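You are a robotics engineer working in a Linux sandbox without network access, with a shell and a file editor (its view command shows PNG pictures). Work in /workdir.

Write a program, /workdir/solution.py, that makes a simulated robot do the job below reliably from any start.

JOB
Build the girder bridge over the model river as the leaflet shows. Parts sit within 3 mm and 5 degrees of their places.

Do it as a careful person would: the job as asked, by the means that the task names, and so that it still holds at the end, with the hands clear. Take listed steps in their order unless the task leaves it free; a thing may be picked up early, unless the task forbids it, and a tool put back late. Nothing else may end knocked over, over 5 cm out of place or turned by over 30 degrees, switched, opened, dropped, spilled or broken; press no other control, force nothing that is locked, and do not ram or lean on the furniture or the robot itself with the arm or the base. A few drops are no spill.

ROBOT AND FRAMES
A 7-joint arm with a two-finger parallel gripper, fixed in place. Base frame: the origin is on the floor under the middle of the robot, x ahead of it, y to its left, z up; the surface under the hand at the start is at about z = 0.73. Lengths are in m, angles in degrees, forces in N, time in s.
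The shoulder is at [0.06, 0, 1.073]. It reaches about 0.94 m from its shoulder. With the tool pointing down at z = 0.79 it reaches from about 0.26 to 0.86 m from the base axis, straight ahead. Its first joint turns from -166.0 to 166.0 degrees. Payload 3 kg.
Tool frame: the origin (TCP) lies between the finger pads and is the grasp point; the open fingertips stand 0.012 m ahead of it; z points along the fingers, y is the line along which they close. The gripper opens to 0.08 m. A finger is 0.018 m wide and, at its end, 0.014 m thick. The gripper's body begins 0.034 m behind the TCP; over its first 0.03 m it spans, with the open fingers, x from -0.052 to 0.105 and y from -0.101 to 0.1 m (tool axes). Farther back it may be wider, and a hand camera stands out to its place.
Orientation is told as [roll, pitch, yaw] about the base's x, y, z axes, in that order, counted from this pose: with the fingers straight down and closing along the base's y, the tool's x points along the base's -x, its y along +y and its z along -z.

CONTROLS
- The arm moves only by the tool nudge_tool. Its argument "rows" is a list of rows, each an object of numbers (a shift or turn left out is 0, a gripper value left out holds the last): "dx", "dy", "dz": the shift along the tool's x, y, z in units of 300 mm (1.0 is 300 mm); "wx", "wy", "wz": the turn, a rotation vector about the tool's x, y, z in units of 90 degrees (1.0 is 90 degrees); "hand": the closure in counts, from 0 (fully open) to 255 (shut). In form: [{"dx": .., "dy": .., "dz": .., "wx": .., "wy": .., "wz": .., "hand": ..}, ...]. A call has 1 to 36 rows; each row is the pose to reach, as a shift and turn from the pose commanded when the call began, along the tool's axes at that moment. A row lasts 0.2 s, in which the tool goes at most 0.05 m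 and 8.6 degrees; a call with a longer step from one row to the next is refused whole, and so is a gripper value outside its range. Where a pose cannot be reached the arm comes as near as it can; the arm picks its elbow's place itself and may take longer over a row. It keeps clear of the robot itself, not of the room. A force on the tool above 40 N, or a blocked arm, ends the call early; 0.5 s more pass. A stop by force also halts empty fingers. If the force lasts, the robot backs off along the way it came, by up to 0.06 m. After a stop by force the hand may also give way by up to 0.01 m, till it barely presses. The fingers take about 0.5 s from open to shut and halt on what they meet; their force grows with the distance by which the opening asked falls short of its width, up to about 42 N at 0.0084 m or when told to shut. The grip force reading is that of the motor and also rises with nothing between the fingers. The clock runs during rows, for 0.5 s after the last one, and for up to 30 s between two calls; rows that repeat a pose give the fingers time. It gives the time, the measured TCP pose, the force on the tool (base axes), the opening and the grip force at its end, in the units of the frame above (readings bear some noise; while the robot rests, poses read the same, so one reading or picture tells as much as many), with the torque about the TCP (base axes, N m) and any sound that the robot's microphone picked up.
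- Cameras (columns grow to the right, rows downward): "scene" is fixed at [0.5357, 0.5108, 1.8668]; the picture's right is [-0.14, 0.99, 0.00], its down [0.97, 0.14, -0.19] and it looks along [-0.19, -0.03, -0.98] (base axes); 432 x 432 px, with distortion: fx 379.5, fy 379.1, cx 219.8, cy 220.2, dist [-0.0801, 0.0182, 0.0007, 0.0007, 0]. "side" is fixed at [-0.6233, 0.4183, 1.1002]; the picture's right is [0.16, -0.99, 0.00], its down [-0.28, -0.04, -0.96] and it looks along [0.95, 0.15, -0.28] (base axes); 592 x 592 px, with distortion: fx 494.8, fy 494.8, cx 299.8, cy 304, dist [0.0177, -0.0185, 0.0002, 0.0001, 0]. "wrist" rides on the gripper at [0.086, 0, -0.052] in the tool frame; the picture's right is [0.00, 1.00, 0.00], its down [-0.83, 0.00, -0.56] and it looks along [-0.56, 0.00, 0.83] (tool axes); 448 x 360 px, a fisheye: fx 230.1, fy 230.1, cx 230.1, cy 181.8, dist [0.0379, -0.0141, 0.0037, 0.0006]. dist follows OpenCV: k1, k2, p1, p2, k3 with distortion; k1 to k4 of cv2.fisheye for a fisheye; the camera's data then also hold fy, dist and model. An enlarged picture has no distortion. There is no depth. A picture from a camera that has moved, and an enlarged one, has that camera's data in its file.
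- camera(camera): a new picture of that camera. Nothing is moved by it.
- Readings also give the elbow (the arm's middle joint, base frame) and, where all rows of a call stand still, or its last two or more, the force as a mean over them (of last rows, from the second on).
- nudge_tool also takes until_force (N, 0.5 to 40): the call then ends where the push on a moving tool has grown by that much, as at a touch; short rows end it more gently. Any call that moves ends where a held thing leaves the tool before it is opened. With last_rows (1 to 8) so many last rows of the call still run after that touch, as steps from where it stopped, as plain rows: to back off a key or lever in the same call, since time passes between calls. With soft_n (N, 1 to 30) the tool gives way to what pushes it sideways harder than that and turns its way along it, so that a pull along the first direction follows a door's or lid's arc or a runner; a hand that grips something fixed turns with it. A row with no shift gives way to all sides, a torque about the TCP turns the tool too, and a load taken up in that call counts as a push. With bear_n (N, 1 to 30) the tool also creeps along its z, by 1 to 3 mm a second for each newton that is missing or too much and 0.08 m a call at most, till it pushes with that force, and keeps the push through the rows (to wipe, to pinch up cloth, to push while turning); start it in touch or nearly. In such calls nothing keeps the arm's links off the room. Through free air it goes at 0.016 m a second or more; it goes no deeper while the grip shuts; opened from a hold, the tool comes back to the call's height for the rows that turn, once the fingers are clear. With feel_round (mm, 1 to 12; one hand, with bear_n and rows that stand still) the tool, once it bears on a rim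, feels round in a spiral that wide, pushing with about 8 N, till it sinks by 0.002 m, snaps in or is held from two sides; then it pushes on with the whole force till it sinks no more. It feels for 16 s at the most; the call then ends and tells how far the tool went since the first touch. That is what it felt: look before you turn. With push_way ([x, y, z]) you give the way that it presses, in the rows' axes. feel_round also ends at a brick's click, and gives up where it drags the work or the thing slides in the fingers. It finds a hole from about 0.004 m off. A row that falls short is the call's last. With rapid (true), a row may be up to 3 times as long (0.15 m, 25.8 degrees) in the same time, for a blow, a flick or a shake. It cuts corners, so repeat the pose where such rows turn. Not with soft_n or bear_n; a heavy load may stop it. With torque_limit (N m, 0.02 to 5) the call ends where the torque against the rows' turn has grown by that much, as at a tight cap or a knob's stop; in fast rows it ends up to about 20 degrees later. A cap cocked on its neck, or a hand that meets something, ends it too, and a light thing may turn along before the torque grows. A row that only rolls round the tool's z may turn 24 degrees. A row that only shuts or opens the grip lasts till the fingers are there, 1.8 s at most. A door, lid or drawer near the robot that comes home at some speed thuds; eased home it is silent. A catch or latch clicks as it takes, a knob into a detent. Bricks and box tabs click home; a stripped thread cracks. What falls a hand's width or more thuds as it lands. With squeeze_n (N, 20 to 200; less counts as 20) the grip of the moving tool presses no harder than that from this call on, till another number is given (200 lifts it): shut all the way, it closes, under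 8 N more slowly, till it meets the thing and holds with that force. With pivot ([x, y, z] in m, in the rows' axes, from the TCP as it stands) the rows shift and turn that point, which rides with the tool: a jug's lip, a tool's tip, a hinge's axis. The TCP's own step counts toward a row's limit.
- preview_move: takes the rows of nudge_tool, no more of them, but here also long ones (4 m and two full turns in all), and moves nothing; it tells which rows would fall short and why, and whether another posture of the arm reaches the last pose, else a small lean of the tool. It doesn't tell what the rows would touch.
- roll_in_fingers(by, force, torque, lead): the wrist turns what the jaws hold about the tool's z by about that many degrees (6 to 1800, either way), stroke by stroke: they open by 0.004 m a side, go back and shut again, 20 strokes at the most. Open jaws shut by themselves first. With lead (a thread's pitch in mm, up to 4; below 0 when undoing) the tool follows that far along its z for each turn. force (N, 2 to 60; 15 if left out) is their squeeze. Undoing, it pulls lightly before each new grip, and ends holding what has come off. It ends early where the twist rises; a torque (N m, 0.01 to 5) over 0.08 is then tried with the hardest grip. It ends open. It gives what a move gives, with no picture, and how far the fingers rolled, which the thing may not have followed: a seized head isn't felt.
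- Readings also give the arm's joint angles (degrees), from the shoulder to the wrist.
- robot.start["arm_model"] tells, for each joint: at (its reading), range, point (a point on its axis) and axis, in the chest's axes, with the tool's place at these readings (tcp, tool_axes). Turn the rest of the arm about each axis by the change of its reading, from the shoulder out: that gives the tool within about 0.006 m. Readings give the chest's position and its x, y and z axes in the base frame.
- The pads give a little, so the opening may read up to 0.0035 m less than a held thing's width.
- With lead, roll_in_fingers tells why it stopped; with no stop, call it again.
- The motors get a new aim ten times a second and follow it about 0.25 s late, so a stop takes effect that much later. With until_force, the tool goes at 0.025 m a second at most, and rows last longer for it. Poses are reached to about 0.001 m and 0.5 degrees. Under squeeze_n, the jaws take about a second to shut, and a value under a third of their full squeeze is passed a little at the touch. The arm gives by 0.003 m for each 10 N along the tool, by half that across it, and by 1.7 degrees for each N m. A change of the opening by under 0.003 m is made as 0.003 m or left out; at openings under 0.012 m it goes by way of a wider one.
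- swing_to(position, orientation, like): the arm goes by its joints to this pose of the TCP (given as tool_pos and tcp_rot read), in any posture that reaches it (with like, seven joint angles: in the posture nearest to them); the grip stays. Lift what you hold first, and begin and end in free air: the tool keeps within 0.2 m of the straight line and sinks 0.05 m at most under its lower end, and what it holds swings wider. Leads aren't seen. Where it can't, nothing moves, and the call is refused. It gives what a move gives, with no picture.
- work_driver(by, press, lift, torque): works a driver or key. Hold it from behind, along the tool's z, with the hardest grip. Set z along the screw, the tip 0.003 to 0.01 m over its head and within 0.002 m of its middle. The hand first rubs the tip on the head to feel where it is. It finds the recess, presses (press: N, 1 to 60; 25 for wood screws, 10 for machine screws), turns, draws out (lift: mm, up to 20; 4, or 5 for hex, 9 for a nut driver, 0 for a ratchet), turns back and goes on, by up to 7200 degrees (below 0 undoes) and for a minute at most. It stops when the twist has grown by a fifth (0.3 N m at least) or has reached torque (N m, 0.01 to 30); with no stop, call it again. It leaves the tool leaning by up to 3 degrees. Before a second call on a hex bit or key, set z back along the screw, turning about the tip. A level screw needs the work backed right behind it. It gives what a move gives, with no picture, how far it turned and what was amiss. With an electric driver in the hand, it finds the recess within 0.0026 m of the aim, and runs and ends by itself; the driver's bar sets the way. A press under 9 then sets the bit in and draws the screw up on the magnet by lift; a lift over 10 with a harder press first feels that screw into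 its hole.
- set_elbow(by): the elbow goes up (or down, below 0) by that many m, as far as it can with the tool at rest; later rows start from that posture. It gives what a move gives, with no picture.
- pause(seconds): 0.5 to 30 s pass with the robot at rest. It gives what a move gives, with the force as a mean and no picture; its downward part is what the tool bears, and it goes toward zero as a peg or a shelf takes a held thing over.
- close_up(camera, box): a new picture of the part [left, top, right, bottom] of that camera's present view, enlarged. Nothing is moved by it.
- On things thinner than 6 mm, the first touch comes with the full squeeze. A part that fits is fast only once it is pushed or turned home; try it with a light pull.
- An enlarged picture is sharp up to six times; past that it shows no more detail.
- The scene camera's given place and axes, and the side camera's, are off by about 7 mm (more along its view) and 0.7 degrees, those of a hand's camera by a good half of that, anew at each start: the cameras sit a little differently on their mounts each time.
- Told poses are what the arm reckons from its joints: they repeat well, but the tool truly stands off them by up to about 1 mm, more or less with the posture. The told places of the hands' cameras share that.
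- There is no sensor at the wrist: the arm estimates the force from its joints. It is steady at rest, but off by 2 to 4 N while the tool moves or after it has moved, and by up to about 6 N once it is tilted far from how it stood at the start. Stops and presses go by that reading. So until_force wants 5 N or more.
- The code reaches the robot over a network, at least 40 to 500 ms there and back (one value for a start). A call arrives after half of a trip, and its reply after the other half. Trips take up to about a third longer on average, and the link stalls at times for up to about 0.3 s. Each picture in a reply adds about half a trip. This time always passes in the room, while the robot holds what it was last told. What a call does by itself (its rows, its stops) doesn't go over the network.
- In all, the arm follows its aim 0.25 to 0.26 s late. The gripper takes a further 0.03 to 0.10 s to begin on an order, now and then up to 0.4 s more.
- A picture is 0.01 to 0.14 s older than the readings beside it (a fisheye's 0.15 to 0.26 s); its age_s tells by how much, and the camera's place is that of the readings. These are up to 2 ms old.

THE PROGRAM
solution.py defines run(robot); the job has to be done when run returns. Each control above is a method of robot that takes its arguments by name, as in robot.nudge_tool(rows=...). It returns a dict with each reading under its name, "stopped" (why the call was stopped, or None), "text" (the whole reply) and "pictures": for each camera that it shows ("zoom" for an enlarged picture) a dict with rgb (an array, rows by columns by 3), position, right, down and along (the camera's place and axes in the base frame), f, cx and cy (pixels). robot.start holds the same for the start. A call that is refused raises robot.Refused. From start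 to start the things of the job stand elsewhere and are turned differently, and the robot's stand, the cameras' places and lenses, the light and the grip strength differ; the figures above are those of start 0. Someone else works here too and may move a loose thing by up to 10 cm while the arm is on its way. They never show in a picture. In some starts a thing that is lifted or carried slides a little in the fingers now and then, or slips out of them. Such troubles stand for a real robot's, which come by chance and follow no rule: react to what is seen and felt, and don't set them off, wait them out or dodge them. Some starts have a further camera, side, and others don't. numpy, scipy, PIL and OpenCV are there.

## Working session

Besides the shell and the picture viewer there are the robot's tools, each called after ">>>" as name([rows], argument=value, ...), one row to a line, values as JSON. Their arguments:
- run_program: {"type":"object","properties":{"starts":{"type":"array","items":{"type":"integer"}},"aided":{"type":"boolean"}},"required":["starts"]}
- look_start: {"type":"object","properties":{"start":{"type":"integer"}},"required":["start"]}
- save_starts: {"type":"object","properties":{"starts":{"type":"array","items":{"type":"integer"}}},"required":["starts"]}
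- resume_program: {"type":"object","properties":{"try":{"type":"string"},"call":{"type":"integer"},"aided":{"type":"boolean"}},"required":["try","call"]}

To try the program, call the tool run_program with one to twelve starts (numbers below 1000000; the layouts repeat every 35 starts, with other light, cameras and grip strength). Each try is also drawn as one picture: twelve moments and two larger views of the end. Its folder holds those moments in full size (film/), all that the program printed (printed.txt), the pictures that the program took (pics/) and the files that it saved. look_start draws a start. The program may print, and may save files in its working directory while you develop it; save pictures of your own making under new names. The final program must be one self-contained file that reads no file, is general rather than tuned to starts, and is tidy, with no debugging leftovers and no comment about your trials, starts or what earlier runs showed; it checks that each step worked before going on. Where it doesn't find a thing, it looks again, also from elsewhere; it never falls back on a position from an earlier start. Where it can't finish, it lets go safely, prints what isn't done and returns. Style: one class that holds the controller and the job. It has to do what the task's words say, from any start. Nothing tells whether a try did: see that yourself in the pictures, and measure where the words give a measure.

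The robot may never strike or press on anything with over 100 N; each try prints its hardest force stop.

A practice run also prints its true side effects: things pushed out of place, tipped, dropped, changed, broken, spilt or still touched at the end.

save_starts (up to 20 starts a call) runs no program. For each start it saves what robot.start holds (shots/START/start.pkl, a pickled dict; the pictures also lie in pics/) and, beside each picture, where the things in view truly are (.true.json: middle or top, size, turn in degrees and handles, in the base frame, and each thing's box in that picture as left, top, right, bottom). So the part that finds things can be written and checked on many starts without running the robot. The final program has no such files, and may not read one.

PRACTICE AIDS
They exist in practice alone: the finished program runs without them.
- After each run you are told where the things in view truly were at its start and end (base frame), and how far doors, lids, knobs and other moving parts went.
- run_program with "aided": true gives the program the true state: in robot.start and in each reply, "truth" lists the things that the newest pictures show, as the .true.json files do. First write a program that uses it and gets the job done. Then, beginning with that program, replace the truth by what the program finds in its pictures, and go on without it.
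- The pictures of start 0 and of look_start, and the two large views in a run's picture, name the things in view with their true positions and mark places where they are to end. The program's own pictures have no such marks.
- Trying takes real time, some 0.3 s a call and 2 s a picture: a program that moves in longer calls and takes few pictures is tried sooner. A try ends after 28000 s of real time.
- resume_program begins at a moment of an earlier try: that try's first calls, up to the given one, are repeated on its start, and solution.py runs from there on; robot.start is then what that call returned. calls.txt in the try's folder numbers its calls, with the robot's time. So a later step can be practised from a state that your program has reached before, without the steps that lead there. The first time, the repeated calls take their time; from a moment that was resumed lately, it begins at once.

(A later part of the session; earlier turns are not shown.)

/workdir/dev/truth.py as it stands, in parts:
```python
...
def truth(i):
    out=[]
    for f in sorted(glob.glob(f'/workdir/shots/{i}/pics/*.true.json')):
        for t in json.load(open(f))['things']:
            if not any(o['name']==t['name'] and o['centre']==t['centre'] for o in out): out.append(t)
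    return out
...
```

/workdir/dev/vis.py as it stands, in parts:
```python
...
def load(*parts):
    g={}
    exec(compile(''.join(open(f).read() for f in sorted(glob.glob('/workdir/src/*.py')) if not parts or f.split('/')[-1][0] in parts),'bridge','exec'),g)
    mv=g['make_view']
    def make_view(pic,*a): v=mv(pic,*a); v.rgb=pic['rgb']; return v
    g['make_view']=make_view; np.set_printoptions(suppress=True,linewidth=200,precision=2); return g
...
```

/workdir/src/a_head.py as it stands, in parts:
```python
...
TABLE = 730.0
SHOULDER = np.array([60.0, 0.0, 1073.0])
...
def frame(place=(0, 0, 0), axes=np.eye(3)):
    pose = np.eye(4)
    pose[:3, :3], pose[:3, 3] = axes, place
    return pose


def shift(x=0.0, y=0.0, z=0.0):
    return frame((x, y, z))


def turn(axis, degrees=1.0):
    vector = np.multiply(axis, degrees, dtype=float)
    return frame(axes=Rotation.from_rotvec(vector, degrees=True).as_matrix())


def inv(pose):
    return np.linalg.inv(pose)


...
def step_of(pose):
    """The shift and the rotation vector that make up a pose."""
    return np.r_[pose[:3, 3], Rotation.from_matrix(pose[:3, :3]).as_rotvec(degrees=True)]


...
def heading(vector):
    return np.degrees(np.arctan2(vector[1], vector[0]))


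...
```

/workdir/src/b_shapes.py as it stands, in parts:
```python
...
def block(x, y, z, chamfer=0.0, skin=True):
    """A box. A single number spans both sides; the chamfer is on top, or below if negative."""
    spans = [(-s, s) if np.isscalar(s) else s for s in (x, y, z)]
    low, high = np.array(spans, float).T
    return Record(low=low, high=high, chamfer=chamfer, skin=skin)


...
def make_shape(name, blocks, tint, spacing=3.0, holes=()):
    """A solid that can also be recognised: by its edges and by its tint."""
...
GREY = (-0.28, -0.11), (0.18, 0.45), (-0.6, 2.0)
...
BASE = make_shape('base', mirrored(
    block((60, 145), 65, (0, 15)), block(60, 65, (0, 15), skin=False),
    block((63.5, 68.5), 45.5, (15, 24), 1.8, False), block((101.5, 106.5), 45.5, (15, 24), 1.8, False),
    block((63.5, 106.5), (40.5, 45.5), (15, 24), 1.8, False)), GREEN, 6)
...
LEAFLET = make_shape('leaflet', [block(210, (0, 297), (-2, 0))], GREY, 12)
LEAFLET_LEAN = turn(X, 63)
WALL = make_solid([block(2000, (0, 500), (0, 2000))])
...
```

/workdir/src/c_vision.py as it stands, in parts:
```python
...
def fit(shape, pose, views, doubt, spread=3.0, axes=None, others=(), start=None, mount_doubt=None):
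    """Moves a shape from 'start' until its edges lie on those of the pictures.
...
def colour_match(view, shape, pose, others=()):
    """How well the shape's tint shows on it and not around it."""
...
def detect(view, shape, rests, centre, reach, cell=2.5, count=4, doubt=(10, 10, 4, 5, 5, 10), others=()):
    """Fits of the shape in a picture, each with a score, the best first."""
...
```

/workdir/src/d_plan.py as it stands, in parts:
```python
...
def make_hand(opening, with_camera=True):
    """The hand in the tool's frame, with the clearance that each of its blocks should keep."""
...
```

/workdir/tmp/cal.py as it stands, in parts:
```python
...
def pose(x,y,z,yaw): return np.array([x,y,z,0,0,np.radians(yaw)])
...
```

```bash
cd /workdir && cat src/e_main.py
```

```text
# ---------------------------------------------------------------- the job

def across(x, z):
    return shift(x, 0, z) @ turn(Z, 90)


# The leaflet's steps: each part with its place on the base and the depth to which it engages.
STEPS = [Record(shape=shape, place=place, depth=depth) for shape, places, depth in (
    (PIER, [across(x, 15) for x in (-85, 85)], 9),
    (CAP, [across(x, 61) for x in (-85, 85)], 9),
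    (GIRDER, [shift(0, y, 65) for y in (-30, 30)], 13),
    (BEAM, [across(x, 90) for x in (-96, 96, -32, 32)], 13),
    (TRACK, [shift(0, 0, 99)], 11),
    (RAILING, [shift(0, y, 100) for y in (-45, 45)], 10)) for place in places]
KINDS = (TRACK, GIRDER, BEAM, CAP, RAILING, PIER)
HALF_TURNS = (np.eye(4), turn(Z, 180))

# Parts of the wrist camera's view.
WIDE, MIDDLE, NEAR = [30, 10, 430, 300], [110, 10, 350, 250], [70, 10, 390, 290]
# Doubts: shifts along and turns about three axes.
ON_TABLE = (20, 20, 0.5, 0.1, 0.1, 10)
LYING = (10, 10, 3, 4, 4, 10)
IN_FINGERS = (4, 0.5, 2, 0.4, 3, 0.4)

SAFE_LEVEL = TABLE + 75
TOUCH = 7.0


class BridgeBuilder:
    """Moves the arm, keeps track of where everything is, and builds the bridge."""

    def __init__(self, robot):
        self.robot = robot
        self.note(robot.start)
        self.mount = np.eye(4)
        self.base = None
        self.boards, self.room_things = [], [(TABLE_TOP, shift(z=TABLE))]
        self.loose, self.built = [], []
        self.held = None

    # ------------------------------------------------------------ what is known

    def note(self, reply):
        axes = Rotation.from_euler('xyz', reply['tcp_rot'], degrees=True).as_matrix() @ TOOL_DOWN
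        self.tool = frame(np.multiply(reply['tool_pos'], 1000), axes)
        self.opening = reply['width'] * 1000
        return reply

    def bridge(self):
        if self.base is None:
            return []
        return [(BASE, self.base)] + [(step.shape, self.base @ step.place) for step in self.built]

    def things(self, without=None):
        """Everything on the table, as (shape, pose) pairs."""
        return (self.bridge() + [(BOARD, pose) for pose in self.boards]
                + [(part.shape, part.pose) for part in self.loose if part is not without])

    def obstacles(self, without=None):
        return boxes_of(self.things(without) + self.room_things)

    def missing(self, shape):
        """How many parts of a kind are neither built in, held nor found."""
        known = self.built + self.loose + [self.held] * (self.held is not None)
        return sum(step.shape is shape for step in STEPS) - sum(thing.shape is shape for thing in known)

    # ------------------------------------------------------------ moving

    def follow(self, poses, opening=None, **options):
        """Moves the tool through the poses; gives the reason if it was stopped."""
        for first in range(0, len(poses), 20):
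            rows = rows_of(self.tool, poses[first:first + 20])
            if opening is not None:
                rows[0]['hand'] = float(np.clip(255 * (1 - opening / 80), 0, 255))
            stopped = self.note(self.robot.nudge_tool(rows=rows, **options))['stopped']
            if stopped:
                return stopped
        return None

    def go(self, poses, opening=None):
        """A move through free air, which has to arrive."""
        stopped = self.follow(poses + poses[-1:], opening)
        distance, angle = gap(self.tool, poses[-1])
        if stopped or distance > 5 or angle > 3:
            raise RuntimeError(stopped or 'the arm fell short of its aim')

    def feel_to(self, tool):
        """A slow move that ends at a touch; gives the height that was left to go."""
        self.follow(blend(self.tool, tool, most_shift=10, most_turn=2), until_force=TOUCH)
        return self.tool[2, 3] - tool[2, 3]

    def lowest(self, tool):
        """The height of the lowest point of the hand and of what it holds."""
        centres, axes, halves = boxes_of([(make_hand(self.opening), tool)] + self.load(tool))
        return (centres[:, 2] - (abs(axes[:, 2]) * halves).sum(1)).min()

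    def load(self, tool):
        return [(self.held.shape, tool @ self.held.pose)] if self.held else []

    def above(self, tool, level=SAFE_LEVEL):
        """The tool pose raised until nothing of the hand or its load is below the level."""
        return raised(tool, max(level - self.lowest(tool), 0))

    def travel(self, goal, opening=None):
        """Goes to a pose above the things, on the lowest way that clears them."""
        obstacles, hand = self.obstacles(), make_hand(max(self.opening, opening or 0))
        routes = []
        for level in np.arange(SAFE_LEVEL, TABLE + 330, 20):
            ends = self.above(self.tool, level), self.above(goal, level)
            crossing = blend(*ends)
            spare = room(hand, crossing, obstacles) + 7
            if self.held:
                spare = min(spare, clearance(boxes_of([t for tool in crossing for t in self.load(tool)]), obstacles).min())
            routes.append((min(spare, 14) - level / 100, ends, crossing))
            if spare >= 14:
                break
        _, ends, crossing = max(routes, key=lambda route: route[0])
        self.go(blend(self.tool, ends[0]) + crossing + blend(ends[1], goal), opening)

    def reachable(self, tools):
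        """Asks the arm whether it could pass through these poses in turn."""
        poses = [p for a, b in zip([self.tool] + tools, tools) for p in blend(a, b, most_shift=400, most_turn=60)]
        return not self.robot.preview_move(rows=rows_of(self.tool, poses))['would fall short']

    # ------------------------------------------------------------ looking

    def photograph(self, box):
        reply = self.note(self.robot.close_up(camera='wrist', box=box))
        view = make_view(reply['pictures']['zoom'], self.mount)
        view.hand = [(make_hand(self.opening, with_camera=False), self.tool)]
        return view

    def look(self, target, distance, twist=None, lean=0):
        """Aims the wrist camera at a point from above, by choice with this twist and from this lean."""
        twist = posture(self.tool)[3] if twist is None else twist
        obstacles, options = self.obstacles(), []
        for turned, leaned in product((0, 30, -30, 60, -60, 100, -100, 140, -140, 180), (0, 12, -12, 24, 36)):
            axes = tool_at(np.r_[target, twist + turned, 0, 21 - lean - leaned, 0])[:3, :3]
            tool = frame(target - axes @ (CAMERA + distance * unit(np.array([-0.385, 0, 1]))), axes)
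            cramped = max(15 - room(make_hand(80), [tool], obstacles), 0) + max(SAFE_LEVEL - self.lowest(tool), 0)
            options.append((strain(tool) + cramped + abs(turned) / 100 + abs(leaned) / 12, tool))
        self.travel(min(options, key=lambda option: option[0])[1], None if self.held else 80)

    def find_base(self):
        """Finds the base with the scene camera or, failing that, from the hand in several directions."""
        size = len(self.robot.start['pictures']['scene']['rgb'])
        view = make_view(self.robot.close_up(camera='scene', box=[0, 0, size, size])['pictures']['zoom'])
        start = self.tool[:3, 3] - SHOULDER
        for angle in (0, 30, -30, 60, -60, None):
            found = detect(view, BASE, [shift(z=TABLE)], self.tool[:3, 3], 700, 5, doubt=(20, 20, 8, 1, 1, 10))
            if found and found[0].score > 0.2:
                return shift(*found[0].pose[:2, 3], TABLE) @ turn(Z, heading(found[0].pose[:, 0]))
            if angle is not None:
                spot = SHOULDER + 350 * turn(Z, heading(start) + angle)[:3, 0]
                self.travel(tool_at(np.r_[spot, 0, 0, 10, 0]))
                view = self.photograph(WIDE)
        raise RuntimeError('the base is nowhere to be seen')

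    def survey(self):
        """Finds the base, the leaflet, the boards, the wall and the parts."""
        rough = self.find_base()
        self.base = rough
        toward = (rough[:3, 3] - SHOULDER) * (1, 1, 0)
        spot = SHOULDER + unit(toward) * np.clip(np.linalg.norm(toward) - 20, 400, 600)
        self.travel(self.above(tool_at(np.r_[spot, 0, 0, 8, 0]), TABLE + 330), 80)
        overview = self.photograph(WIDE)
        self.base = fit(BASE, rough, [overview], (20, 20, 4, 1, 1, 10), 15).pose
        self.find_leaflet(overview)
        self.calibrate(overview)
        girders = detect(overview, GIRDER, [shift(z=TABLE + 8)], self.base[:3, 3], 600, 4, count=6)
        for girder in girders:
            if girder.score > 0.15 and all(gap(girder.pose, pose)[0] > 250 for pose in self.boards):
                self.boards.append(self.board_under(girder.pose))
        for index in np.argsort([-heading(pose[:3, 3] - SHOULDER) for pose in self.boards]):
            self.survey_board(index)

    def find_leaflet(self, view):
        found = detect(view, LEAFLET, [shift(z=TABLE) @ LEAFLET_LEAN], self.base[:3, 3], 600, 8,
                       doubt=(30, 30, 2, 0.5, 0.5, 10))
        if found and found[0].score > 0.1:
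            self.room_things.append((LEAFLET, found[0].pose))

    def calibrate(self, overview):
        """Learns how the camera truly sits on the hand, from views of the base with the wrist turned."""
        views = [overview]
        for twist, lean in ((50, 15), (-45, -10), (-135, 20)):
            self.look(apply(self.base, BASE.middle), 250, twist, lean)
            views.append(self.photograph(MIDDLE))
            for view in views:
                view.camera = view.told @ self.mount
            level = shift(*self.base[:2, 3], TABLE) @ turn(Z, heading(self.base[:, 0]))
            result = fit(BASE, level, views, ON_TABLE, 8, mount_doubt=(4, 4, 6, 0.5, 0.5, 0.5))
            self.base, self.mount = result.pose, result.mount
        if result.match < 0.3:
            raise RuntimeError('the base looks different from view to view')

    def board_under(self, girder):
        """The board that holds a girder along its far side."""
        options = [shift(*girder[:2, 3], TABLE) @ turn(Z, heading(girder[:, 0])) @ half @ shift(y=-116)
                   for half in HALF_TURNS]
        return min(options, key=lambda pose: np.linalg.norm(pose[:3, 3] - SHOULDER))

    def survey_board(self, index):
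        board = self.boards[index]
        centre = apply(board, np.array([0, -20, 0]))
        self.look(centre, 400, 0)
        wide = self.photograph(WIDE)
        view = self.photograph(MIDDLE)
        self.add_parts(view, centre, 300, KINDS[:4])
        for part in self.loose:
            if part.shape is GIRDER and gap(self.board_under(part.pose), board)[0] < 30:
                board = self.board_under(part.pose)
        parts = [(part.shape, part.pose) for part in self.loose]
        board = self.boards[index] = fit(BOARD, board, [view], (2, 2, 0.3, 0.1, 0.1, 0.5), 2, others=parts).pose
        wall = find_wall(wide, board, np.sign(board[:3, 0] @ (board[:3, 3] - self.base[:3, 3])))
        if wall is not None:
            self.room_things.append((WALL, wall))
        railing = fit(RAILING, board @ shift(0, 74, 9), [view], (1, 1, 0.5, 1, 0.2, 0.3), 1.5, others=parts)
        if colour_match(view, RAILING, railing.pose) > 0.25:
            self.loose.append(railing)
        self.add_parts(view, centre, 300, KINDS[4:])

    def add_parts(self, view, centre, reach, kinds, ups=(Z, Y), height=TABLE + 6):
        """Adds the parts of these kinds that show in a picture and are not yet known."""
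        for shape in kinds:
            if self.missing(shape) <= 0:
                continue
            for found in detect(view, shape, [resting(shape, up, height) for up in ups], centre, reach):
                solid = [(part.shape, part.pose) for part in self.loose] + self.bridge()[1:] + self.room_things[1:]
                if found.score > 0.3 and all(overlap((shape, found.pose), thing) < 2.5 for thing in solid):
                    self.loose.append(found)

    def search(self, shape, near):
        """Looks for a part that isn't where it was thought to be: near a point first, then everywhere."""
        spots = [near[:3, 3]] + [pose[:3, 3] for pose in [self.base] + self.boards]
        for spot, (twist, lean) in product(spots, ((None, 0), (-90, 15))):
            centre = np.r_[spot[:2], TABLE]
            self.look(centre, 380, twist, lean)
            self.add_parts(self.photograph(MIDDLE), centre, 300, [shape], (Z, Y, -Z, X))
            if any(part.shape is shape for part in self.loose):
                return
        raise RuntimeError(f'no {shape.name} is to be seen')

    # ------------------------------------------------------------ planning

    def plan(self, part, goals, up, limit=12.0, ask=True):
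        """The best grasp that takes a part from where it lies to one of the goal poses, or None."""
        around, elsewhere = self.obstacles(), self.obstacles(part)
        itself = boxes_of([(part.shape, np.eye(4))])
        plans, now = [], posture(self.tool)[3]
        for grasp in grasps(part.shape, up):
            if grasp.cost > min([limit] + [plan.cost + 0.7 for plan in plans]):
                break
            pick = part.pose @ grasp.pose
            if strain(pick) > limit or room(make_hand(grasp.width + 6), [grasp.pose], itself) < -4:
                continue
            gaps = [(min(room(make_hand(grasp.width + 2 * g), [pick, raised(pick, 40)], around), 0) - loss, g)
                    for g, loss in ((7, 0), (3.5, 0.3))]
            spare, side = max(gaps)
            if spare < -3:
                continue
            for goal in goals:
                drop = goal @ grasp.pose
                cost = grasp.cost + strain(pick) + strain(drop) - spare
                if cost < limit:
                    tight = min(room(make_hand(grasp.width + 6), [drop, raised(drop, 40)], elsewhere), 0)
                    twists = now, posture(pick)[3], posture(drop)[3]
                    if tight > -3:
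                        plans.append(Record(cost=cost - tight + abs(np.diff(twists)).sum() / 600, part=part, goal=goal,
                                            grasp=grasp.pose, width=grasp.width, opening=grasp.width + 2 * side))
        for plan in sorted(plans, key=lambda plan: plan.cost)[:8]:
            pick, drop = part.pose @ plan.grasp, plan.goal @ plan.grasp
            if not ask or self.reachable([raised(pick, 80), pick, raised(pick, 120), raised(drop, 50), drop]):
                return plan
        return None

    def plan_standing(self, part, goals):
        """A transfer that stands a fallen part on its end, from where it can be turned upright."""
        obstacles = self.obstacles(part)
        spots = [apply(board, np.array([x, y, 8])) for board in self.boards for x in (-70, 0, 70) for y in (-110, -50, 10)]
        post = make_solid([block(25, 25, (3, 100))])
        spots.sort(key=lambda spot: np.linalg.norm(spot - part.pose[:3, 3]) / 20
                   - clearance(boxes_of([(post, frame(spot))]), obstacles, 80).min())
        options = []
        for spot, end, angle in product(spots[:2], (X, -X), range(0, 360, 45)):
            standing = shift(*spot[:2]) @ turn(Z, angle) @ resting(part.shape, end, spot[2])
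            first = self.plan(part, [standing], up_axis(part.pose), ask=False)
            if first:
                lying, part.pose = part.pose, standing
                second = self.plan(part, goals, Z, ask=False)
                part.pose = lying
                if second:
                    options.append((first.cost + second.cost, standing))
        for _, standing in sorted(options, key=lambda option: option[0])[:6]:
            plan = self.plan(part, [standing], up_axis(part.pose))
            if plan:
                return plan
        return None

    def plan_for(self, part, step):
        """The next transfer of a part on its way into the bridge."""
        goals = [self.base @ step.place @ half for half in HALF_TURNS]
        up = up_axis(part.pose)
        direct = up[2] > 0 or up[0] != 0
        plan = self.plan(part, goals, Z) if direct else self.plan_standing(part, goals)
        if plan is None:
            raise RuntimeError(f'there is no way to grip the {part.shape.name}')
        plan.step = step if direct else None
        return plan

    # ------------------------------------------------------------ handling

    def locate(self, part, view):
        """Corrects a loose part's pose from a close picture; tells whether it is still there."""
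        others = self.things(part)
        starts = [part.pose @ shift(x, y) for x, y in ((0, 0), (4, 0), (-4, 0), (0, 3), (0, -3))]
        best = max((fit(part.shape, part.pose, [view], LYING, 2, others=others, start=start) for start in starts),
                   key=lambda result: result.match)
        if best.match < 0.35 or best.count < 30 or colour_match(view, part.shape, best.pose, others) < 0.1:
            return False
        part.pose = best.pose
        return True

    def pick(self, part, step):
        """Takes a part up on its way to its place in a step; gives the plan."""
        for _ in range(4):
            plan, expected = self.plan_for(part, step), part.pose
            self.travel(self.above(expected @ plan.grasp), plan.opening)
            if not self.locate(part, self.photograph(NEAR)):
                self.loose = [other for other in self.loose if other is not part]
                raise RuntimeError(f'the {part.shape.name} is not where it was')
            distance, angle = gap(expected, part.pose)
            if distance < 4 and angle < 4:
                break
        tool = part.pose @ plan.grasp
        self.go(blend(self.tool, self.above(tool)))
        if self.feel_to(tool) > 2.5:
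            raise RuntimeError(f'the fingers met something beside the {part.shape.name}')
        self.follow([self.tool] * 2, 0, squeeze_n=40)
        if not plan.width - 4 < self.opening < plan.width + 2:
            raise RuntimeError(f'the fingers did not close on the {part.shape.name}')
        self.loose = [other for other in self.loose if other is not part]
        self.held = Record(shape=part.shape, pose=self.squared(inv(self.tool) @ part.pose, plan), width=plan.width)
        self.go(blend(self.tool, raised(self.tool, 20), most_shift=7) + [raised(self.tool, 50)])
        return plan

    @staticmethod
    def squared(pose, plan):
        """A part's pose in the tool's frame once the jaws have squared and centred it."""
        closing = np.round(plan.grasp[:3, 1])
        pose = turn(np.degrees(np.cross(pose[:3, :3] @ closing, Y))) @ pose
        return shift(y=-apply(pose, plan.grasp[:3, 3])[1]) @ pose

    def check_hold(self, view):
        """Measures how the held part sits in the fingers, where it may have slid."""
        held = self.held
        if self.opening < held.width - 4:
            raise RuntimeError(f'the {held.shape.name} has left the fingers')
        expected = self.tool @ held.pose
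        starts = [self.tool @ shift(x, 0, z) @ turn(Y, pitch) @ held.pose
                  for x, z, pitch in product((0, 4, -4), (0, 3), (0, 4, -4))]
        best = max((fit(held.shape, expected, [view], IN_FINGERS, 1.5, self.tool, start=start) for start in starts),
                   key=lambda result: result.match - 0.005 * result.strain)
        if best.match < 0.3:
            raise RuntimeError(f'the {held.shape.name} cannot be made out in the fingers')
        held.pose = inv(self.tool) @ best.pose

    def check_base(self, view):
        """Measures where the base stands, by all that is built on it."""
        whole = assembly([(BASE, np.eye(4))] + [(step.shape, step.place) for step in self.built])
        level = shift(*self.base[:2, 3], TABLE) @ turn(Z, heading(self.base[:, 0]))
        result = fit(whole, level, [view], ON_TABLE, 1.5, others=self.load(self.tool))
        if result.match < 0.3:
            raise RuntimeError('the base is not where it was')
        self.base = result.pose

    def let_go(self):
        self.follow([self.tool] * 2, self.held.width + 6)
        self.held = None
        self.go(blend(self.tool, raised(self.tool, 25), most_shift=12) + [raised(self.tool, 50)])

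    def build_in(self, step, goal):
        """Lowers the held part into its place and lets go."""
        place = inv(self.base) @ goal

        def aim(height):
            return shift(z=height) @ self.base @ place @ inv(self.held.pose)

        def measure():
            view = self.photograph(NEAR)
            self.check_hold(view)
            self.check_base(view)

        top = max(apply(pose, shape.corners)[:, 2].max() for shape, pose in self.bridge())
        self.travel(self.above(aim(step.depth + 5), top + 15))
        measure()
        for _ in range(4):
            for _ in range(3):
                self.feel_to(aim(step.depth + 4))
                measure()
                distance, angle = gap(self.tool, aim(step.depth + 4))
                if distance < 1.5 and angle < 0.7:
                    break
            self.follow([aim(step.depth + 2)] * 2)
            if self.feel_to(aim(0.6)) < 2:
                return self.let_go()
            self.go(blend(self.tool, aim(step.depth + 4), most_shift=8))
        raise RuntimeError(f'the {step.shape.name} does not go home')

    def set_down(self, goal):
        """Puts the held part down on a level top."""
        shape = self.held.shape
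        self.travel(self.above(goal @ inv(self.held.pose)))
        self.check_hold(self.photograph(NEAR))
        self.go(blend(self.tool, self.above(goal @ inv(self.held.pose))))
        self.feel_to(shift(z=-2) @ goal @ inv(self.held.pose))
        self.loose.append(Record(shape=shape, pose=self.tool @ self.held.pose))
        self.let_go()

    def confirm(self, step):
        """Looks at a part that was just built in, and counts it as built if it sits right."""
        others, expected = self.bridge(), self.base @ step.place
        self.travel(self.above(self.tool @ shift(y=40), self.lowest(self.tool) + 20))
        view = self.photograph(NEAR)
        result = fit(step.shape, expected, [view], (3, 3, 3, 3, 3, 3), 2, others=others)
        distance, angle = gap(result.pose, expected)
        if result.match > 0.3 and distance < 2.5 and angle < 2.5:
            self.built.append(step)
        elif result.match > 0.3:
            self.loose.append(result)

    def recover(self):
        """Gets the hand free after a step has gone wrong."""
        if self.held and self.opening < self.held.width - 4:
            self.held = None
        if self.held:
            self.let_go()
        else:
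            self.follow([self.tool] * 2, min(self.opening + 10, 80))
            self.follow(blend(self.tool, self.above(self.tool), most_shift=15))

    def complete(self, step):
        for _ in range(8):
            try:
                if not any(part.shape is step.shape for part in self.loose):
                    self.search(step.shape, self.tool)
                part = max((part for part in self.loose if part.shape is step.shape),
                           key=lambda part: part.pose[2, 2] - gap(part.pose, self.base @ step.place)[0] / 2000)
                plan = self.pick(part, step)
                if plan.step is None:
                    self.set_down(plan.goal)
                    continue
                self.build_in(step, plan.goal)
                self.confirm(step)
                if self.built and self.built[-1] is step:
                    return
            except RuntimeError as trouble:
                print(f'Trying again: {trouble}.')
                self.recover()
        raise RuntimeError(f'the {step.shape.name} could not be built in')

    def run(self):
        try:
            self.survey()
            for step in STEPS:
                self.complete(step)
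            print('The bridge is built.')
        except (RuntimeError, self.robot.Refused) as trouble:
            print(f'Stopped: {trouble}. Not built in:', ', '.join(step.shape.name for step in STEPS[len(self.built):]))
        self.follow(blend(self.tool, self.above(self.tool, TABLE + 220)))


def run(robot):
    BridgeBuilder(robot).run()
```

```bash
cd /workdir && cat dev/footer.py dev/mk.sh dev/vis.py dev/truth.py; ls dev tmp runs
```

```text
# ======== development logging ========
import pickle as _pk, time as _tm, sys as _sys, traceback as _tb
np.set_printoptions(suppress=True, linewidth=200, precision=2)
_LOG = open('log.txt', 'w', buffering=1); _PICS = []; _FITS = []; _T0 = _tm.time()
def _say(*a): print(f'[{_tm.time()-_T0:5.0f}]', *a, file=_LOG)
_mv = make_view
def make_view(picture, *a):
    v = _mv(picture, *a); v.id = len(_PICS) - 1; return v
def _ps(p):
    e = Rotation.from_matrix(p[:3, :3]).as_euler('xyz', degrees=True); return f'{p[:3,3].round(1)}{e.round(1)}'
class _Proxy:
    def __init__(s, r): s._r = r; s.start = r.start; s.Refused = r.Refused; s.n = 0; s.b = None
    def __getattr__(s, name):
        f = getattr(s._r, name)
        def call(**kw):
            r = f(**kw); s.n += 1
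            if name == 'close_up':
                b = s.b
                _PICS.append(dict(pic=r['pictures']['zoom'], call=s.n, truth=r.get('truth'), tool=(r['tool_pos'], r['tcp_rot']), width=r['width'], mount=b.mount.copy(), where=_sys._getframe(2).f_code.co_name))
                _say(f'  #{s.n} pic {len(_PICS)-1} tool', r['tool_pos'], r['tcp_rot'])
            elif name == 'preview_move':
                if r['would fall short']: _say(f'  #{s.n} preview', r['text'][:300].replace('\n', ' '))
            else:
                _say(f"  #{s.n} {name} {len(kw.get('rows', []))} { {k: v for k, v in kw.items() if k != 'rows'} } t={r['t']}", r['tool_pos'], r['tcp_rot'], 'F', r['wrist_force'], 'w', r['width'], 'q', [round(v) for v in r['joint angles']], r['stopped'] or '')
            return r
        return call
def _state(b):
    return dict(base=None if b.base is None else b.base.copy(), boards=[p.copy() for p in b.boards], loose=[(p.shape.name, p.pose.copy()) for p in b.loose], built=[(s.shape.name, s.place) for s in b.built],
                held=b.held and (b.held.shape.name, b.held.pose.copy()), tool=b.tool.copy(), mount=b.mount.copy(), room=[(getattr(s, 'name', 'wall'), p) for s, p in b.room_things[1:]])
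_fit = fit
def fit(shape, pose, views, *a, **k):
    r = _fit(shape, pose, views, *a, **k)
    _FITS.append((views[-1].id, shape.name, r.pose, r.match, r.count, r.strain, pose)); return r
def _wrap(name):
    f = getattr(BridgeBuilder, name)
    def g(b, *a, **k):
        n = len(_FITS); held = b.held and b.held.pose.copy(); base = None if b.base is None else b.base.copy()
        if name in ('complete', 'search', 'set_down', 'recover'): _say('==', name, getattr(getattr(a[0], 'shape', a[0]), 'name', '') if a else '', len(b.built))
        try:
            r = f(b, *a, **k)
        except RuntimeError as e:
            if not getattr(e, 'seen', 0): e.seen = 1; _say('!!', name, e, [round(x[3], 2) for x in _FITS[n:]][:8])
            raise
        finally:
            if _PICS and name in ('locate', 'check_base', 'check_hold', 'confirm', 'survey_board', 'calibrate', 'add_parts'): _PICS[-1]['state'] = _state(b)
        F = _FITS[n:]; best = max(F, key=lambda x: x[3]) if F else None
        if name == 'check_hold': _say('  hold', step_of(b.held.pose @ inv(held)), f'm={best[3]:.2f} n={best[4]}')
        if name == 'check_base': _say('  base', step_of(inv(base) @ b.base), f'z={b.base[2,3]:.1f} m={best[3]:.2f} n={best[4]}')
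        if name in ('locate', 'confirm') and best: _say(' ', name, best[1], r, step_of(inv(best[6]) @ best[2]), _ps(best[2]), f'm={best[3]:.2f} n={best[4]}')
        if name == 'plan_for': _say('  plan', f'{r.cost:.2f}', 'grasp', _ps(r.grasp), 'open', r.opening, 'direct' if r.step else 'stand')
        if name == 'calibrate': _say('  mount', step_of(b.mount), _ps(b.base), f'm={F[-1][3]:.2f}')
        if name == 'survey':
            for p in b.loose: _say('  loose', p.shape.name, _ps(p.pose), round(getattr(p, 'score', 0), 2))
            for s, p in b.room_things[1:] + [(BOARD, p) for p in b.boards]: _say('  fixed', getattr(s, 'name', 'wall'), _ps(p))
        return r
    setattr(BridgeBuilder, name, g)
for _n in ('complete', 'search', 'set_down', 'recover', 'check_hold', 'check_base', 'locate', 'confirm', 'plan_for', 'calibrate', 'survey', 'survey_board', 'add_parts', 'pick', 'build_in', 'go'): _wrap(_n)
def run(robot):
    p = _Proxy(robot); b = p.b = BridgeBuilder(p)
    try:
        _DEV(b) if '_DEV' in globals() else b.run()
    except Exception:
        _say(_tb.format_exc()); print(_tb.format_exc()[-600:])
    finally:
        _pk.dump((_PICS, _FITS), open('log.pkl', 'wb')); _say('end')
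#!/bin/bash
# mk.sh [final|extra-file]
cd /workdir
if [ "$1" = final ]; then cat src/*.py > solution.py; else cat src/*.py dev/footer.py $1 > solution.py; fi
python -m py_compile solution.py && wc -l solution.py
import sys,pickle,cv2,numpy as np,time,glob
def load(*parts):
    g={}
    exec(compile(''.join(open(f).read() for f in sorted(glob.glob('/workdir/src/*.py')) if not parts or f.split('/')[-1][0] in parts),'bridge','exec'),g)
    mv=g['make_view']
    def make_view(pic,*a): v=mv(pic,*a); v.rgb=pic['rgb']; return v
    g['make_view']=make_view; np.set_printoptions(suppress=True,linewidth=200,precision=2); return g
def draw(G,view,things,scale=2,others=(),gam=1.0):
    im=cv2.resize((255*(view.rgb/255.)**gam).astype(np.uint8)[:,:,::-1],None,fx=scale,fy=scale,interpolation=cv2.INTER_CUBIC)
    for t in things:
        shape,pose=t[:2]; col=t[3] if len(t)>3 else (0,255,0)
        idx=G['visible_edges'](view,shape,pose,others)
        uv=(G['project'](view,G['apply'](pose,shape.points[idx]))[0]+.5)*scale-.5
        for u in uv: cv2.circle(im,(int(round(u[0]*8)),int(round(u[1]*8))),6,col,-1,cv2.LINE_AA,3)
        if len(t)>2 and len(uv): cv2.putText(im,t[2],tuple(int(v) for v in uv.mean(0)),0,.45,(255,0,255),1,cv2.LINE_AA)
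    return im
def tile(ims,cols,out):
    H=max(i.shape[0] for i in ims); W=max(i.shape[1] for i in ims); M=np.zeros(((len(ims)+cols-1)//cols*H,cols*W,3),np.uint8)
    for k,i in enumerate(ims): r,c=divmod(k,cols); M[r*H:r*H+i.shape[0],c*W:c*W+i.shape[1]]=i
    cv2.imwrite(out,M)
import json,glob,numpy as np
def truth(i):
    out=[]
    for f in sorted(glob.glob(f'/workdir/shots/{i}/pics/*.true.json')):
        for t in json.load(open(f))['things']:
            if not any(o['name']==t['name'] and o['centre']==t['centre'] for o in out): out.append(t)
    return out
if __name__=='__main__':
  for i in range(35):
    T=truth(i)
    print('==',i,len(T))
    s=''
    for t in sorted(T,key=lambda t:t['name']):
        c=t['centre']
        s+=f" {t['name'].split()[-1][:5]}({c[0]:.2f},{c[1]:.2f},{c[2]:.3f},r{np.hypot(c[0]-.06,c[1]):.2f},y{t['yaw']:.0f}"+(f",T{t['tilt']}" if t['tilt'] else '')+")"
    print(s)
dev:
explib.py
footer.py
m.py
meas.py
mk.sh
ms.py
truth.py
vis.py

runs:
003_start1
004_start1
005_start1
006_start1
007_start3
008_start35
008_start37
008_start38
008_start43
008_start47
008_start48
008_start49
008_start51
008_start56
008_start57
008_start61
008_start66

tmp:
a.png
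b.png
c1.py
c2.py
cal.py
cal1.pkl
det.pkl
m.py
m_scene0.png
m_scene1.png
m_scene2.png
mont.py
o1
o2
r1.py
r2.py
room.py
truth.py
v1.py
v2.py
v3.py
v4.py
v5.py
v6.py
v7.py
v8.py
v9.py
```

```bash
cd /workdir && cat tmp/v9.py; python -c "
import sys; sys.path.insert(0,'dev')
from truth import truth
import json
for t in truth(0): print(json.dumps(t)[:300])
"
```

```text
import sys; sys.path.insert(0,'dev')
from vis import *; from truth import truth
G=load(); globals().update({k:v for k,v in G.items() if not k.startswith('__')})
ims=[]; WL=make_shape('w',[block(500,(0,10),(0,300))],GREY,10)
for st in (37,43,48,56):
    S=pickle.load(open(f'runs/008_start{st}/shots.pkl','rb')); tr=[t for s in S for t in s['truth']]; t0=time.time()
    g=lambda n:[t for t in tr if n in t['name']]
    b=np.array(g('river base')[0]['centre'])*1000
    l=g('leaflet')[0]; B=shift(*np.array(l['centre'])*1000)@turn(Z,l['yaw'])@shift(0,-96.5,-133); T=B@LEAFLET_LEAN
    v0=make_view(S[0]['pic']); f=fit(LEAFLET,T,[v0],(30,30,30,10,10,10),20); print(step_of(inv(B)@f.pose),f.match,colour_match(v0,LEAFLET,f.pose)); ims.append(draw(G,v0,[(LEAFLET,f.pose)],1))
    v=make_view(S[2]['pic']); v.hand=[(make_hand(80,False),frame(S[2]['p']*1000,S[2]['R']))]
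    f=fit(LEAFLET,T,[v],(30,30,3,10,10,10),20); print('   ',step_of(inv(B)@f.pose),f.match,colour_match(v,LEAFLET,f.pose))
    F=detect(v,LEAFLET,[shift(z=TABLE)@LEAFLET_LEAN],b,600,8,doubt=(30,30,2,.5,.5,10))
    ims.append(draw(G,v,[(LEAFLET,f.pose),(LEAFLET,F[0].pose,'',(0,0,255))],1))
    i=6;v=make_view(S[i]['pic']); v.hand=[(make_hand(80,False),frame(S[i]['p']*1000,S[i]['R']))]
    t=min(g('girder'),key=lambda t:np.linalg.norm(np.array(t['centre'])*1000-v.camera[:3,3])); B=BridgeBuilder.board_under(None,shift(*np.array(t['centre'])*1000)@turn(Z,t['yaw']))
    w=find_wall(v,B,np.sign(B[:3,0]@(B[:3,3]-b))); ims.append(draw(G,v,[(WL,w),(BOARD,B)],1))
tile(ims,4,'tmp/a.png')
{"name": "river base", "centre": [0.358, 0.445, 0.742], "size": [0.29, 0.13, 0.024], "yaw": 37.0, "tilt": 0, "foot_top_z": [0.73, 0.754], "box": [183, 179, 247, 283]}
{"name": "stone pier", "centre": [0.019, 0.767, 0.765], "size": [0.032, 0.08, 0.055], "yaw": -54.0, "tilt": 0, "foot_top_z": [0.738, 0.793], "box": [310, 121, 336, 152]}
{"name": "pier cap", "centre": [0.136, 0.681, 0.746], "size": [0.038, 0.09, 0.017], "yaw": -162.0, "tilt": 0, "foot_top_z": [0.738, 0.755], "box": [275, 162, 306, 179]}
{"name": "plate girder", "centre": [0.126, 0.832, 0.757], "size": [0.23, 0.006, 0.038], "yaw": -40.0, "tilt": 0, "foot_top_z": [0.738, 0.776], "box": [312, 147, 368, 199]}
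{"name": "cross beam", "centre": [-0.055, 0.657, 0.748], "size": [0.012, 0.104, 0.02], "yaw": -64.0, "tilt": 0, "foot_top_z": [0.738, 0.758], "box": [281, 97, 297, 129]}
{"name": "cross beam", "centre": [0.06, 0.56, 0.748], "size": [0.012, 0.104, 0.02], "yaw": -31.0, "tilt": 0, "foot_top_z": [0.738, 0.758], "box": [241, 129, 270, 154]}
{"name": "bridge railing", "centre": [0.099, 0.8, 0.758], "size": [0.204, 0.006, 0.038], "yaw": -40.0, "tilt": 0, "foot_top_z": [0.739, 0.777], "box": [306, 139, 356, 186]}
{"name": "stone pier", "centre": [0.594, 0.088, 0.746], "size": [0.032, 0.08, 0.055], "yaw": 146.0, "tilt": 90, "foot_top_z": [0.73, 0.762], "box": [57, 274, 91, 305]}
{"name": "pier cap", "centre": [0.487, 0.171, 0.746], "size": [0.038, 0.09, 0.017], "yaw": -44.0, "tilt": 0, "foot_top_z": [0.738, 0.755], "box": [94, 243, 121, 275]}
{"name": "plate girder", "centre": [0.615, 0.345, 0.757], "size": [0.23, 0.006, 0.038], "yaw": -44.0, "tilt": 0, "foot_top_z": [0.738, 0.776], "box": [122, 285, 190, 339]}
{"name": "cross beam", "centre": [0.442, 0.215, 0.748], "size": [0.012, 0.104, 0.02], "yaw": -44.0, "tilt": 0, "foot_top_z": [0.738, 0.758], "box": [112, 231, 137, 261]}
{"name": "cross beam", "centre": [0.365, 0.215, 0.748], "size": [0.012, 0.104, 0.02], "yaw": -60.0, "tilt": 0, "foot_top_z": [0.738, 0.758], "box": [121, 204, 137, 238]}
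{"name": "bridge railing", "centre": [0.586, 0.315, 0.758], "size": [0.204, 0.006, 0.038], "yaw": -44.0, "tilt": 0, "foot_top_z": [0.739, 0.777], "box": [117, 277, 178, 324]}
{"name": "track deck", "centre": [0.54, 0.268, 0.747], "size": [0.23, 0.058, 0.018], "yaw": -44.0, "tilt": 0, "foot_top_z": [0.738, 0.755], "box": [99, 250, 174, 315]}
{"name": "bridge deck board", "centre": [0.534, 0.262, 0.743], "size": [0.25, 0.31, 0.026], "yaw": -44.0, "tilt": 0, "foot_top_z": [0.73, 0.756], "box": [72, 214, 200, 349]}
{"name": "bridge leaflet", "centre": [0.643, 0.626, 0.863], "size": [0.42, 0.193, 0.265], "yaw": -33.0, "tilt": 0, "foot_top_z": [0.73, 0.995], "box": [179, 259, 340, 441]}
```

View /workdir/start0/pics/000_scene.png

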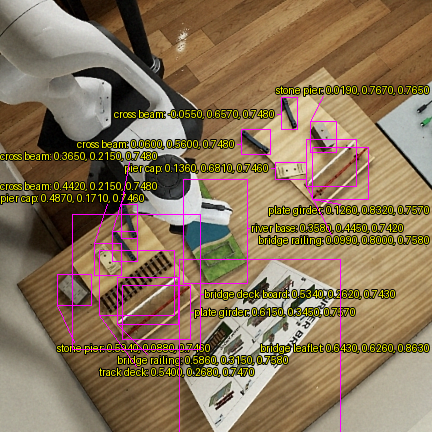

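```bash
cd /workdir && cat > tmp/v10.py <<'EOF'
import sys; sys.path.insert(0,'dev')
from vis import *; from truth import truth
G=load(); globals().update({k:v for k,v in G.items() if not k.startswith('__')})
for st in (35,37,38,43,47,48,49,51,56,57,61,66):
    S=pickle.load(open(f'runs/008_start{st}/shots.pkl','rb')); tr=[t for s in S for t in s['truth']]; t0=time.time()
    g=lambda n:[t for t in tr if n in t['name']]
    b=np.array(g('river base')[0]['centre'])*1000
    l=g('leaflet')[0]; B=shift(*np.array(l['centre'])*1000)@turn(Z,l['yaw'])@shift(0,-96.5,-133)
    v0=make_view(S[0]['pic'])
    v=make_view(S[2]['pic']); v.hand=[(make_hand(80,False),frame(S[2]['p']*1000,S[2]['R']))]
    out=[]
    for L in (297,310):
        LF=make_shape('leaflet', [block(210, (0, L), (-2, 0))], GREY, 12)
        f=fit(LF,B@turn(X,58.5),[v0],(30,30,30,10,10,10),20); f2=fit(LF,f.pose,[v],(30,30,30,10,10,10),12)
        print(st,L,step_of(inv(B)@f.pose),round(f.match,2),round(colour_match(v0,LF,f.pose),2),step_of(inv(B)@f2.pose),round(f2.match,2),f2.count)
EOF
python tmp/v10.py
```

```text
35 297 [-6.71 -4.01 26.55 59.93  1.24  0.25] 0.84 0.76 [-1.09 -3.69 13.19 59.79  0.31  0.05] 0.92 67
35 310 [-1.62  6.21  3.98 62.8  -0.69  0.09] 0.81 0.76 [-1.16 -3.62 13.07 59.81  0.25  0.05] 0.92 67
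37 297 [13.68 -0.33 16.71 58.86 -0.39 -0.16] 0.94 0.95 [13.14  0.53  8.15 68.79 -4.74 -0.23] 0.8 47
37 310 [14.74  2.29  3.65 61.28 -0.96 -0.06] 0.94 0.93 [11.04  0.62  7.93 67.51 -5.99 -0.41] 0.79 46
38 297 [ -8.92 -14.18  11.42  58.48   0.63   0.11] 0.94 0.91 [-3.54  0.04 10.66 59.83  0.33  0.08] 0.9 55
38 310 [ -9.3  -15.9   19.09  56.6    0.89   0.02] 0.66 0.75 [-3.48 -0.32 11.3  59.71  0.53  0.1 ] 0.9 55
43 297 [ 0.97 -7.28 12.75 58.41  0.14 -0.19] 0.93 0.74 [-0.86  3.18 -2.88 60.16 -0.27  0.27] 0.86 58
43 310 [ 1.18 -0.6  -1.87 62.63 -0.03 -0.19] 0.92 0.73 [-1.04  3.28 -3.02 60.27 -0.38  0.24] 0.85 58
47 297 [23.    9.31 25.78 59.29 -0.52  0.6 ] 0.93 0.91 [ -2.98  21.11 -10.34  71.27  -9.54  -1.62] 0.44 51
47 310 [22.31 15.19 11.52 62.78  0.07  0.62] 0.93 0.91 [ 5.4  19.37 -9.4  65.39 -2.83 -2.03] 0.38 52
48 297 [-4.37 -8.93  9.55 59.07  0.93 -0.18] 0.85 0.69 [-4.02 -6.44  2.18 59.32 -0.45 -0.03] 0.88 54
48 310 [ -1.07   0.96 -10.84  62.59  -0.66  -0.32] 0.83 0.69 [-4.02 -6.16  1.85 59.41 -0.57 -0.03] 0.88 54
49 297 [-12.41   1.83  11.11  59.14   0.82   0.11] 0.95 0.95 [-13.75  21.8  -35.43  60.45   4.13   2.  ] 0.75 50
49 310 [-12.33   4.02  -0.42  61.61   0.6    0.1 ] 0.94 0.93 [-12.65  22.64 -36.64  61.3    5.14   2.  ] 0.75 50
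51 297 [14.76 -5.67 11.43 58.54 -0.76  0.4 ] 0.94 0.84 [ 0.95 -2.07  4.99 59.7   0.82  0.29] 0.86 47
51 310 [13.91  0.25 -4.18 61.95  0.15  0.44] 0.93 0.84 [ 1.18 -2.13  5.07 59.76  1.04  0.29] 0.86 47
56 297 [ 5.59  3.49 19.64 58.93 -0.43 -0.77] 0.94 0.89 [ 3.23 -3.49 11.49 59.79 -0.34 -0.16] 0.94 71
56 310 [ 4.34  9.91  3.67 62.38  0.46 -0.69] 0.93 0.84 [ 3.15 -3.34 11.17 59.85 -0.49 -0.14] 0.94 71
57 297 [ 9.87 14.01  6.56 59.34 -0.28  1.01] 0.92 0.88 [ 7.65  1.54  0.03 59.98 -0.2   0.71] 0.86 61
57 310 [10.05 15.16 -4.26 61.42 -0.35  1.03] 0.92 0.87 [ 7.32  1.68 -0.19 60.2  -0.42  0.68] 0.87 60
61 297 [21.52 -0.53  0.56 58.51 -0.41  0.24] 0.95 0.92 [  4.76 -17.95  13.87  59.2    0.23   0.42] 0.73 47
61 310 [20.82 -3.86  8.63 56.1  -0.06  0.07] 0.75 0.6 [  4.41 -18.16  14.16  58.87  -0.12   0.4 ] 0.71 48
66 297 [ 0.47 -4.83 13.05 58.92 -0.23 -0.09] 0.94 0.92 [ 2.    1.42 -2.07 60.14 -0.5  -0.06] 0.84 45
66 310 [ 0.92  0.35 -0.73 62.42 -0.68 -0.09] 0.93 0.9 [ 0.12  1.99 -3.23 61.32 -1.78  0.01] 0.84 45
```

```bash
cd /workdir && python - <<'EOF'
import re
p='src/b_shapes.py'; s=open(p).read()
s=s.replace("LEAFLET_LEAN = turn(X, 63)","LEAFLET_LEAN = shift(z=8) @ turn(X, 60)")
open(p,'w').write(s)
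EOF
cat > tmp/v11.py <<'EOF'
import sys; sys.path.insert(0,'dev')
from vis import *; from truth import truth
G=load(); globals().update({k:v for k,v in G.items() if not k.startswith('__')})
for st in (35,37,38,43,47,48,49,51,56,57,61,66):
    S=pickle.load(open(f'runs/008_start{st}/shots.pkl','rb')); tr=[t for s in S for t in s['truth']]; t0=time.time()
    g=lambda n:[t for t in tr if n in t['name']]
    b=np.array(g('river base')[0]['centre'])*1000; BT=shift(*b[:2],TABLE)@turn(Z,g('river base')[0]['yaw'])
    l=g('leaflet')[0]; B=shift(*np.array(l['centre'])*1000)@turn(Z,l['yaw'])@shift(0,-96.5,-133)@LEAFLET_LEAN
    v0=make_view(S[0]['pic'])
    v=make_view(S[2]['pic']); v.hand=[(make_hand(80,False),frame(S[2]['p']*1000,S[2]['R']))]
    F=detect(v0,LEAFLET,[shift(z=TABLE)@LEAFLET_LEAN],b,600,8,doubt=(30,30,15,.5,.5,10))
    F=[f for f in F if f.pose[:2,1]@(f.pose[:3,3]-SHOULDER)[:2]>0]
    f=F[0]; lv=shift(*f.pose[:2,3],TABLE)@turn(Z,heading(f.pose[:,0]))@LEAFLET_LEAN
    f2=fit(LEAFLET,lv,[v],(15,15,3,.5,.5,1.5),15)
    print(st,[round(f.score,2) for f in F],step_of(inv(B)@lv),step_of(inv(B)@f2.pose),round(f2.match,2),f2.count,round(time.time()-t0,1))
    t0=time.time()
    F0=detect(v0, BASE, [shift(z=TABLE)], b, 700, 5, doubt=(20, 20, 8, 1, 1, 10))
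    F=detect(v, BASE, [shift(z=TABLE)], b, 200, 4, doubt=(20, 20, 4, 1, 1, 10))
    print('     base',[round(f.score,2) for f in F0],step_of(inv(BT)@F0[0].pose) if F0 else None,[round(f.score,2) for f in F],step_of(inv(BT)@F[0].pose),round(time.time()-t0,1))
EOF
python tmp/v11.py
```

```text
35 [np.float64(0.64), np.float64(0.64), np.float64(0.32)] [-5.82 -1.57  2.72  0.    0.52  0.3 ] [-1.18  1.77  4.5  -0.01 -0.05  0.04] 0.91 67 0.8
     base [np.float64(0.69), np.float64(0.32), np.float64(0.27), np.float64(0.24)] [ 2.86  3.02  1.89  0.15 -0.07 -0.39] [np.float64(0.49), np.float64(0.25), np.float64(0.22), np.float64(0.15)] [-0.51 -0.16  7.38  0.12  1.34 -0.33] 0.9
37 [np.float64(0.89), np.float64(0.46)] [13.43 -0.13  0.23  0.   -0.21 -0.12] [ 4.15  0.48 -0.32 -0.06 -0.24 -0.28] 0.75 42 0.8
     base [np.float64(0.53), np.float64(0.25), np.float64(0.22), np.float64(0.18)] [ 11.88 -13.35   4.33  -0.01   0.39   0.49] [np.float64(0.65), np.float64(0.37), np.float64(0.34), np.float64(0.16)] [ 3.32 -2.93  2.61  0.05 -0.33  0.05] 0.8
38 [np.float64(0.85)] [-8.88 -6.95 12.04  0.    0.27  0.15] [-3.46  1.68  0.12 -0.02  0.06  0.03] 0.9 55 0.8
     base [np.float64(0.6), np.float64(0.21), np.float64(0.2), np.float64(0.17)] [   8.99  -11.88   -0.6     0.05   -0.33 -179.6 ] [np.float64(0.51), np.float64(0.27), np.float64(0.24), np.float64(0.13)] [   0.46   -0.21    4.26   -0.93   -0.15 -179.66] 0.8
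43 [np.float64(0.69), np.float64(0.34), np.float64(0.3)] [ 1.02 -3.59  6.22  0.   -0.12 -0.07] [-0.69 -7.25 -7.06 -0.04  0.29  0.2 ] 0.86 57 0.7
     base [np.float64(0.71), np.float64(0.36), np.float64(0.33), np.float64(0.22)] [-2.47 -0.55 -1.61  0.24 -0.09 -0.26] [np.float64(0.69), np.float64(0.38), np.float64(0.33), np.float64(0.24)] [ 2.97 -0.78 -6.48  0.1  -0.37  0.23] 0.9
47 [np.float64(0.85), np.float64(0.42), np.float64(0.36)] [22.76  4.81 -8.34  0.    0.33  0.19] [ 3.72 -6.89 -3.53  0.04  0.87  0.01] 0.74 44 0.7
     base [np.float64(0.16), np.float64(0.16), np.float64(0.15), np.float64(0.08)] [ -11.5    32.56   -1.33    0.54   -0.65 -174.24] [np.float64(0.6), np.float64(0.28), np.float64(0.26), np.float64(0.15)] [ -1.11   2.12  -7.25   0.7    0.12 179.94] 0.8
48 [np.float64(0.59), np.float64(0.28), np.float64(0.25)] [-4.33 -4.31  7.47  0.    0.19  0.11] [-4.02 -7.64  3.91 -0.29  0.21 -0.03] 0.87 54 0.7
     base [np.float64(0.15), np.float64(0.09), np.float64(0.07), np.float64(0.06)] [ -1.31  -1.11 -10.77  -1.58  -0.45 179.04] [np.float64(0.52), np.float64(0.31), np.float64(0.24), np.float64(0.14)] [  4.95  -3.7    0.48   0.15  -0.15 179.55] 0.7
49 [np.float64(0.9)] [-12.15   1.03  -1.78   0.     0.33   0.19] [ 3.59 -8.79  0.62  0.05 -0.4  -0.03] 0.93 58 0.7
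     base [np.float64(0.53), np.float64(0.25), np.float64(0.24), np.float64(0.2)] [ 6.03  8.13  2.78 -0.07 -0.33  0.7 ] [np.float64(0.73), np.float64(0.36), np.float64(0.34), np.float64(0.17)] [-5.65  1.33 -1.44  0.24  0.05 -0.35] 0.8
51 [np.float64(0.79), np.float64(0.43), np.float64(0.41), np.float64(0.37)] [14.67 -2.69  4.65  0.    0.09  0.05] [ 0.58 -3.57  0.4  -0.14  0.6  -0.05] 0.86 49 0.7
     base [np.float64(0.29), np.float64(0.19), np.float64(0.17), np.float64(0.16)] [-3.78 23.6  -1.21 -0.16 -0.32  6.74] [np.float64(0.64), np.float64(0.38), np.float64(0.36), np.float64(0.17)] [ 1.05 -0.49 -0.57 -0.09  0.33 -0.09] 0.8
56 [np.float64(0.82), np.float64(0.38), np.float64(0.38), np.float64(0.22)] [ 5.78  1.76 -3.04  0.   -0.82 -0.47] [ 3.25  1.1   4.52 -0.13 -0.35  0.02] 0.94 71 0.7
     base [np.float64(0.64), np.float64(0.34), np.float64(0.32), np.float64(0.21)] [ -0.    11.73  -3.01   1.01  -0.26 179.13] [np.float64(0.68), np.float64(0.38), np.float64(0.31), np.float64(0.19)] [  4.46  -2.56   4.55   0.5   -0.21 179.53] 0.8
57 [np.float64(0.81)] [  9.56   7.02 -12.16   0.     0.68   0.39] [ 7.99 -5.69 -4.49 -0.15  0.63  0.5 ] 0.86 61 0.7
     base [np.float64(0.6), np.float64(0.27), np.float64(0.27), np.float64(0.2)] [ 13.15 -13.3   -2.19  -0.07   0.53   0.89] [np.float64(0.66), np.float64(0.32), np.float64(0.31), np.float64(0.17)] [ 0.78 -7.94 -3.41  0.09 -0.26  0.46] 0.7
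61 [np.float64(0.86), np.float64(0.47)] [21.29 -0.27  0.47  0.    0.21  0.12] [ 3.61 -5.67 15.24 -0.09  0.37  0.21] 0.72 48 0.7
     base [np.float64(0.64), np.float64(0.32), np.float64(0.29), np.float64(0.18)] [  9.78 -16.75  -7.58   0.41  -0.13 179.5 ] [np.float64(0.63), np.float64(0.38), np.float64(0.37), np.float64(0.19)] [  -8.14   -0.71   -2.42    0.7     0.14 -179.94] 0.7
66 [np.float64(0.86), np.float64(0.44)] [ 0.35 -2.43  4.2   0.   -0.08 -0.05] [-3.5  -2.02  2.99  0.   -0.05 -0.04] 0.81 44 0.7
     base [np.float64(0.65), np.float64(0.34), np.float64(0.32), np.float64(0.19)] [ -0.07  -0.55   0.56   0.32  -0.06 179.8 ] [np.float64(0.52), np.float64(0.26), np.float64(0.26), np.float64(0.15)] [  5.24   3.7   -2.14   0.04   0.05 179.78] 0.8
```

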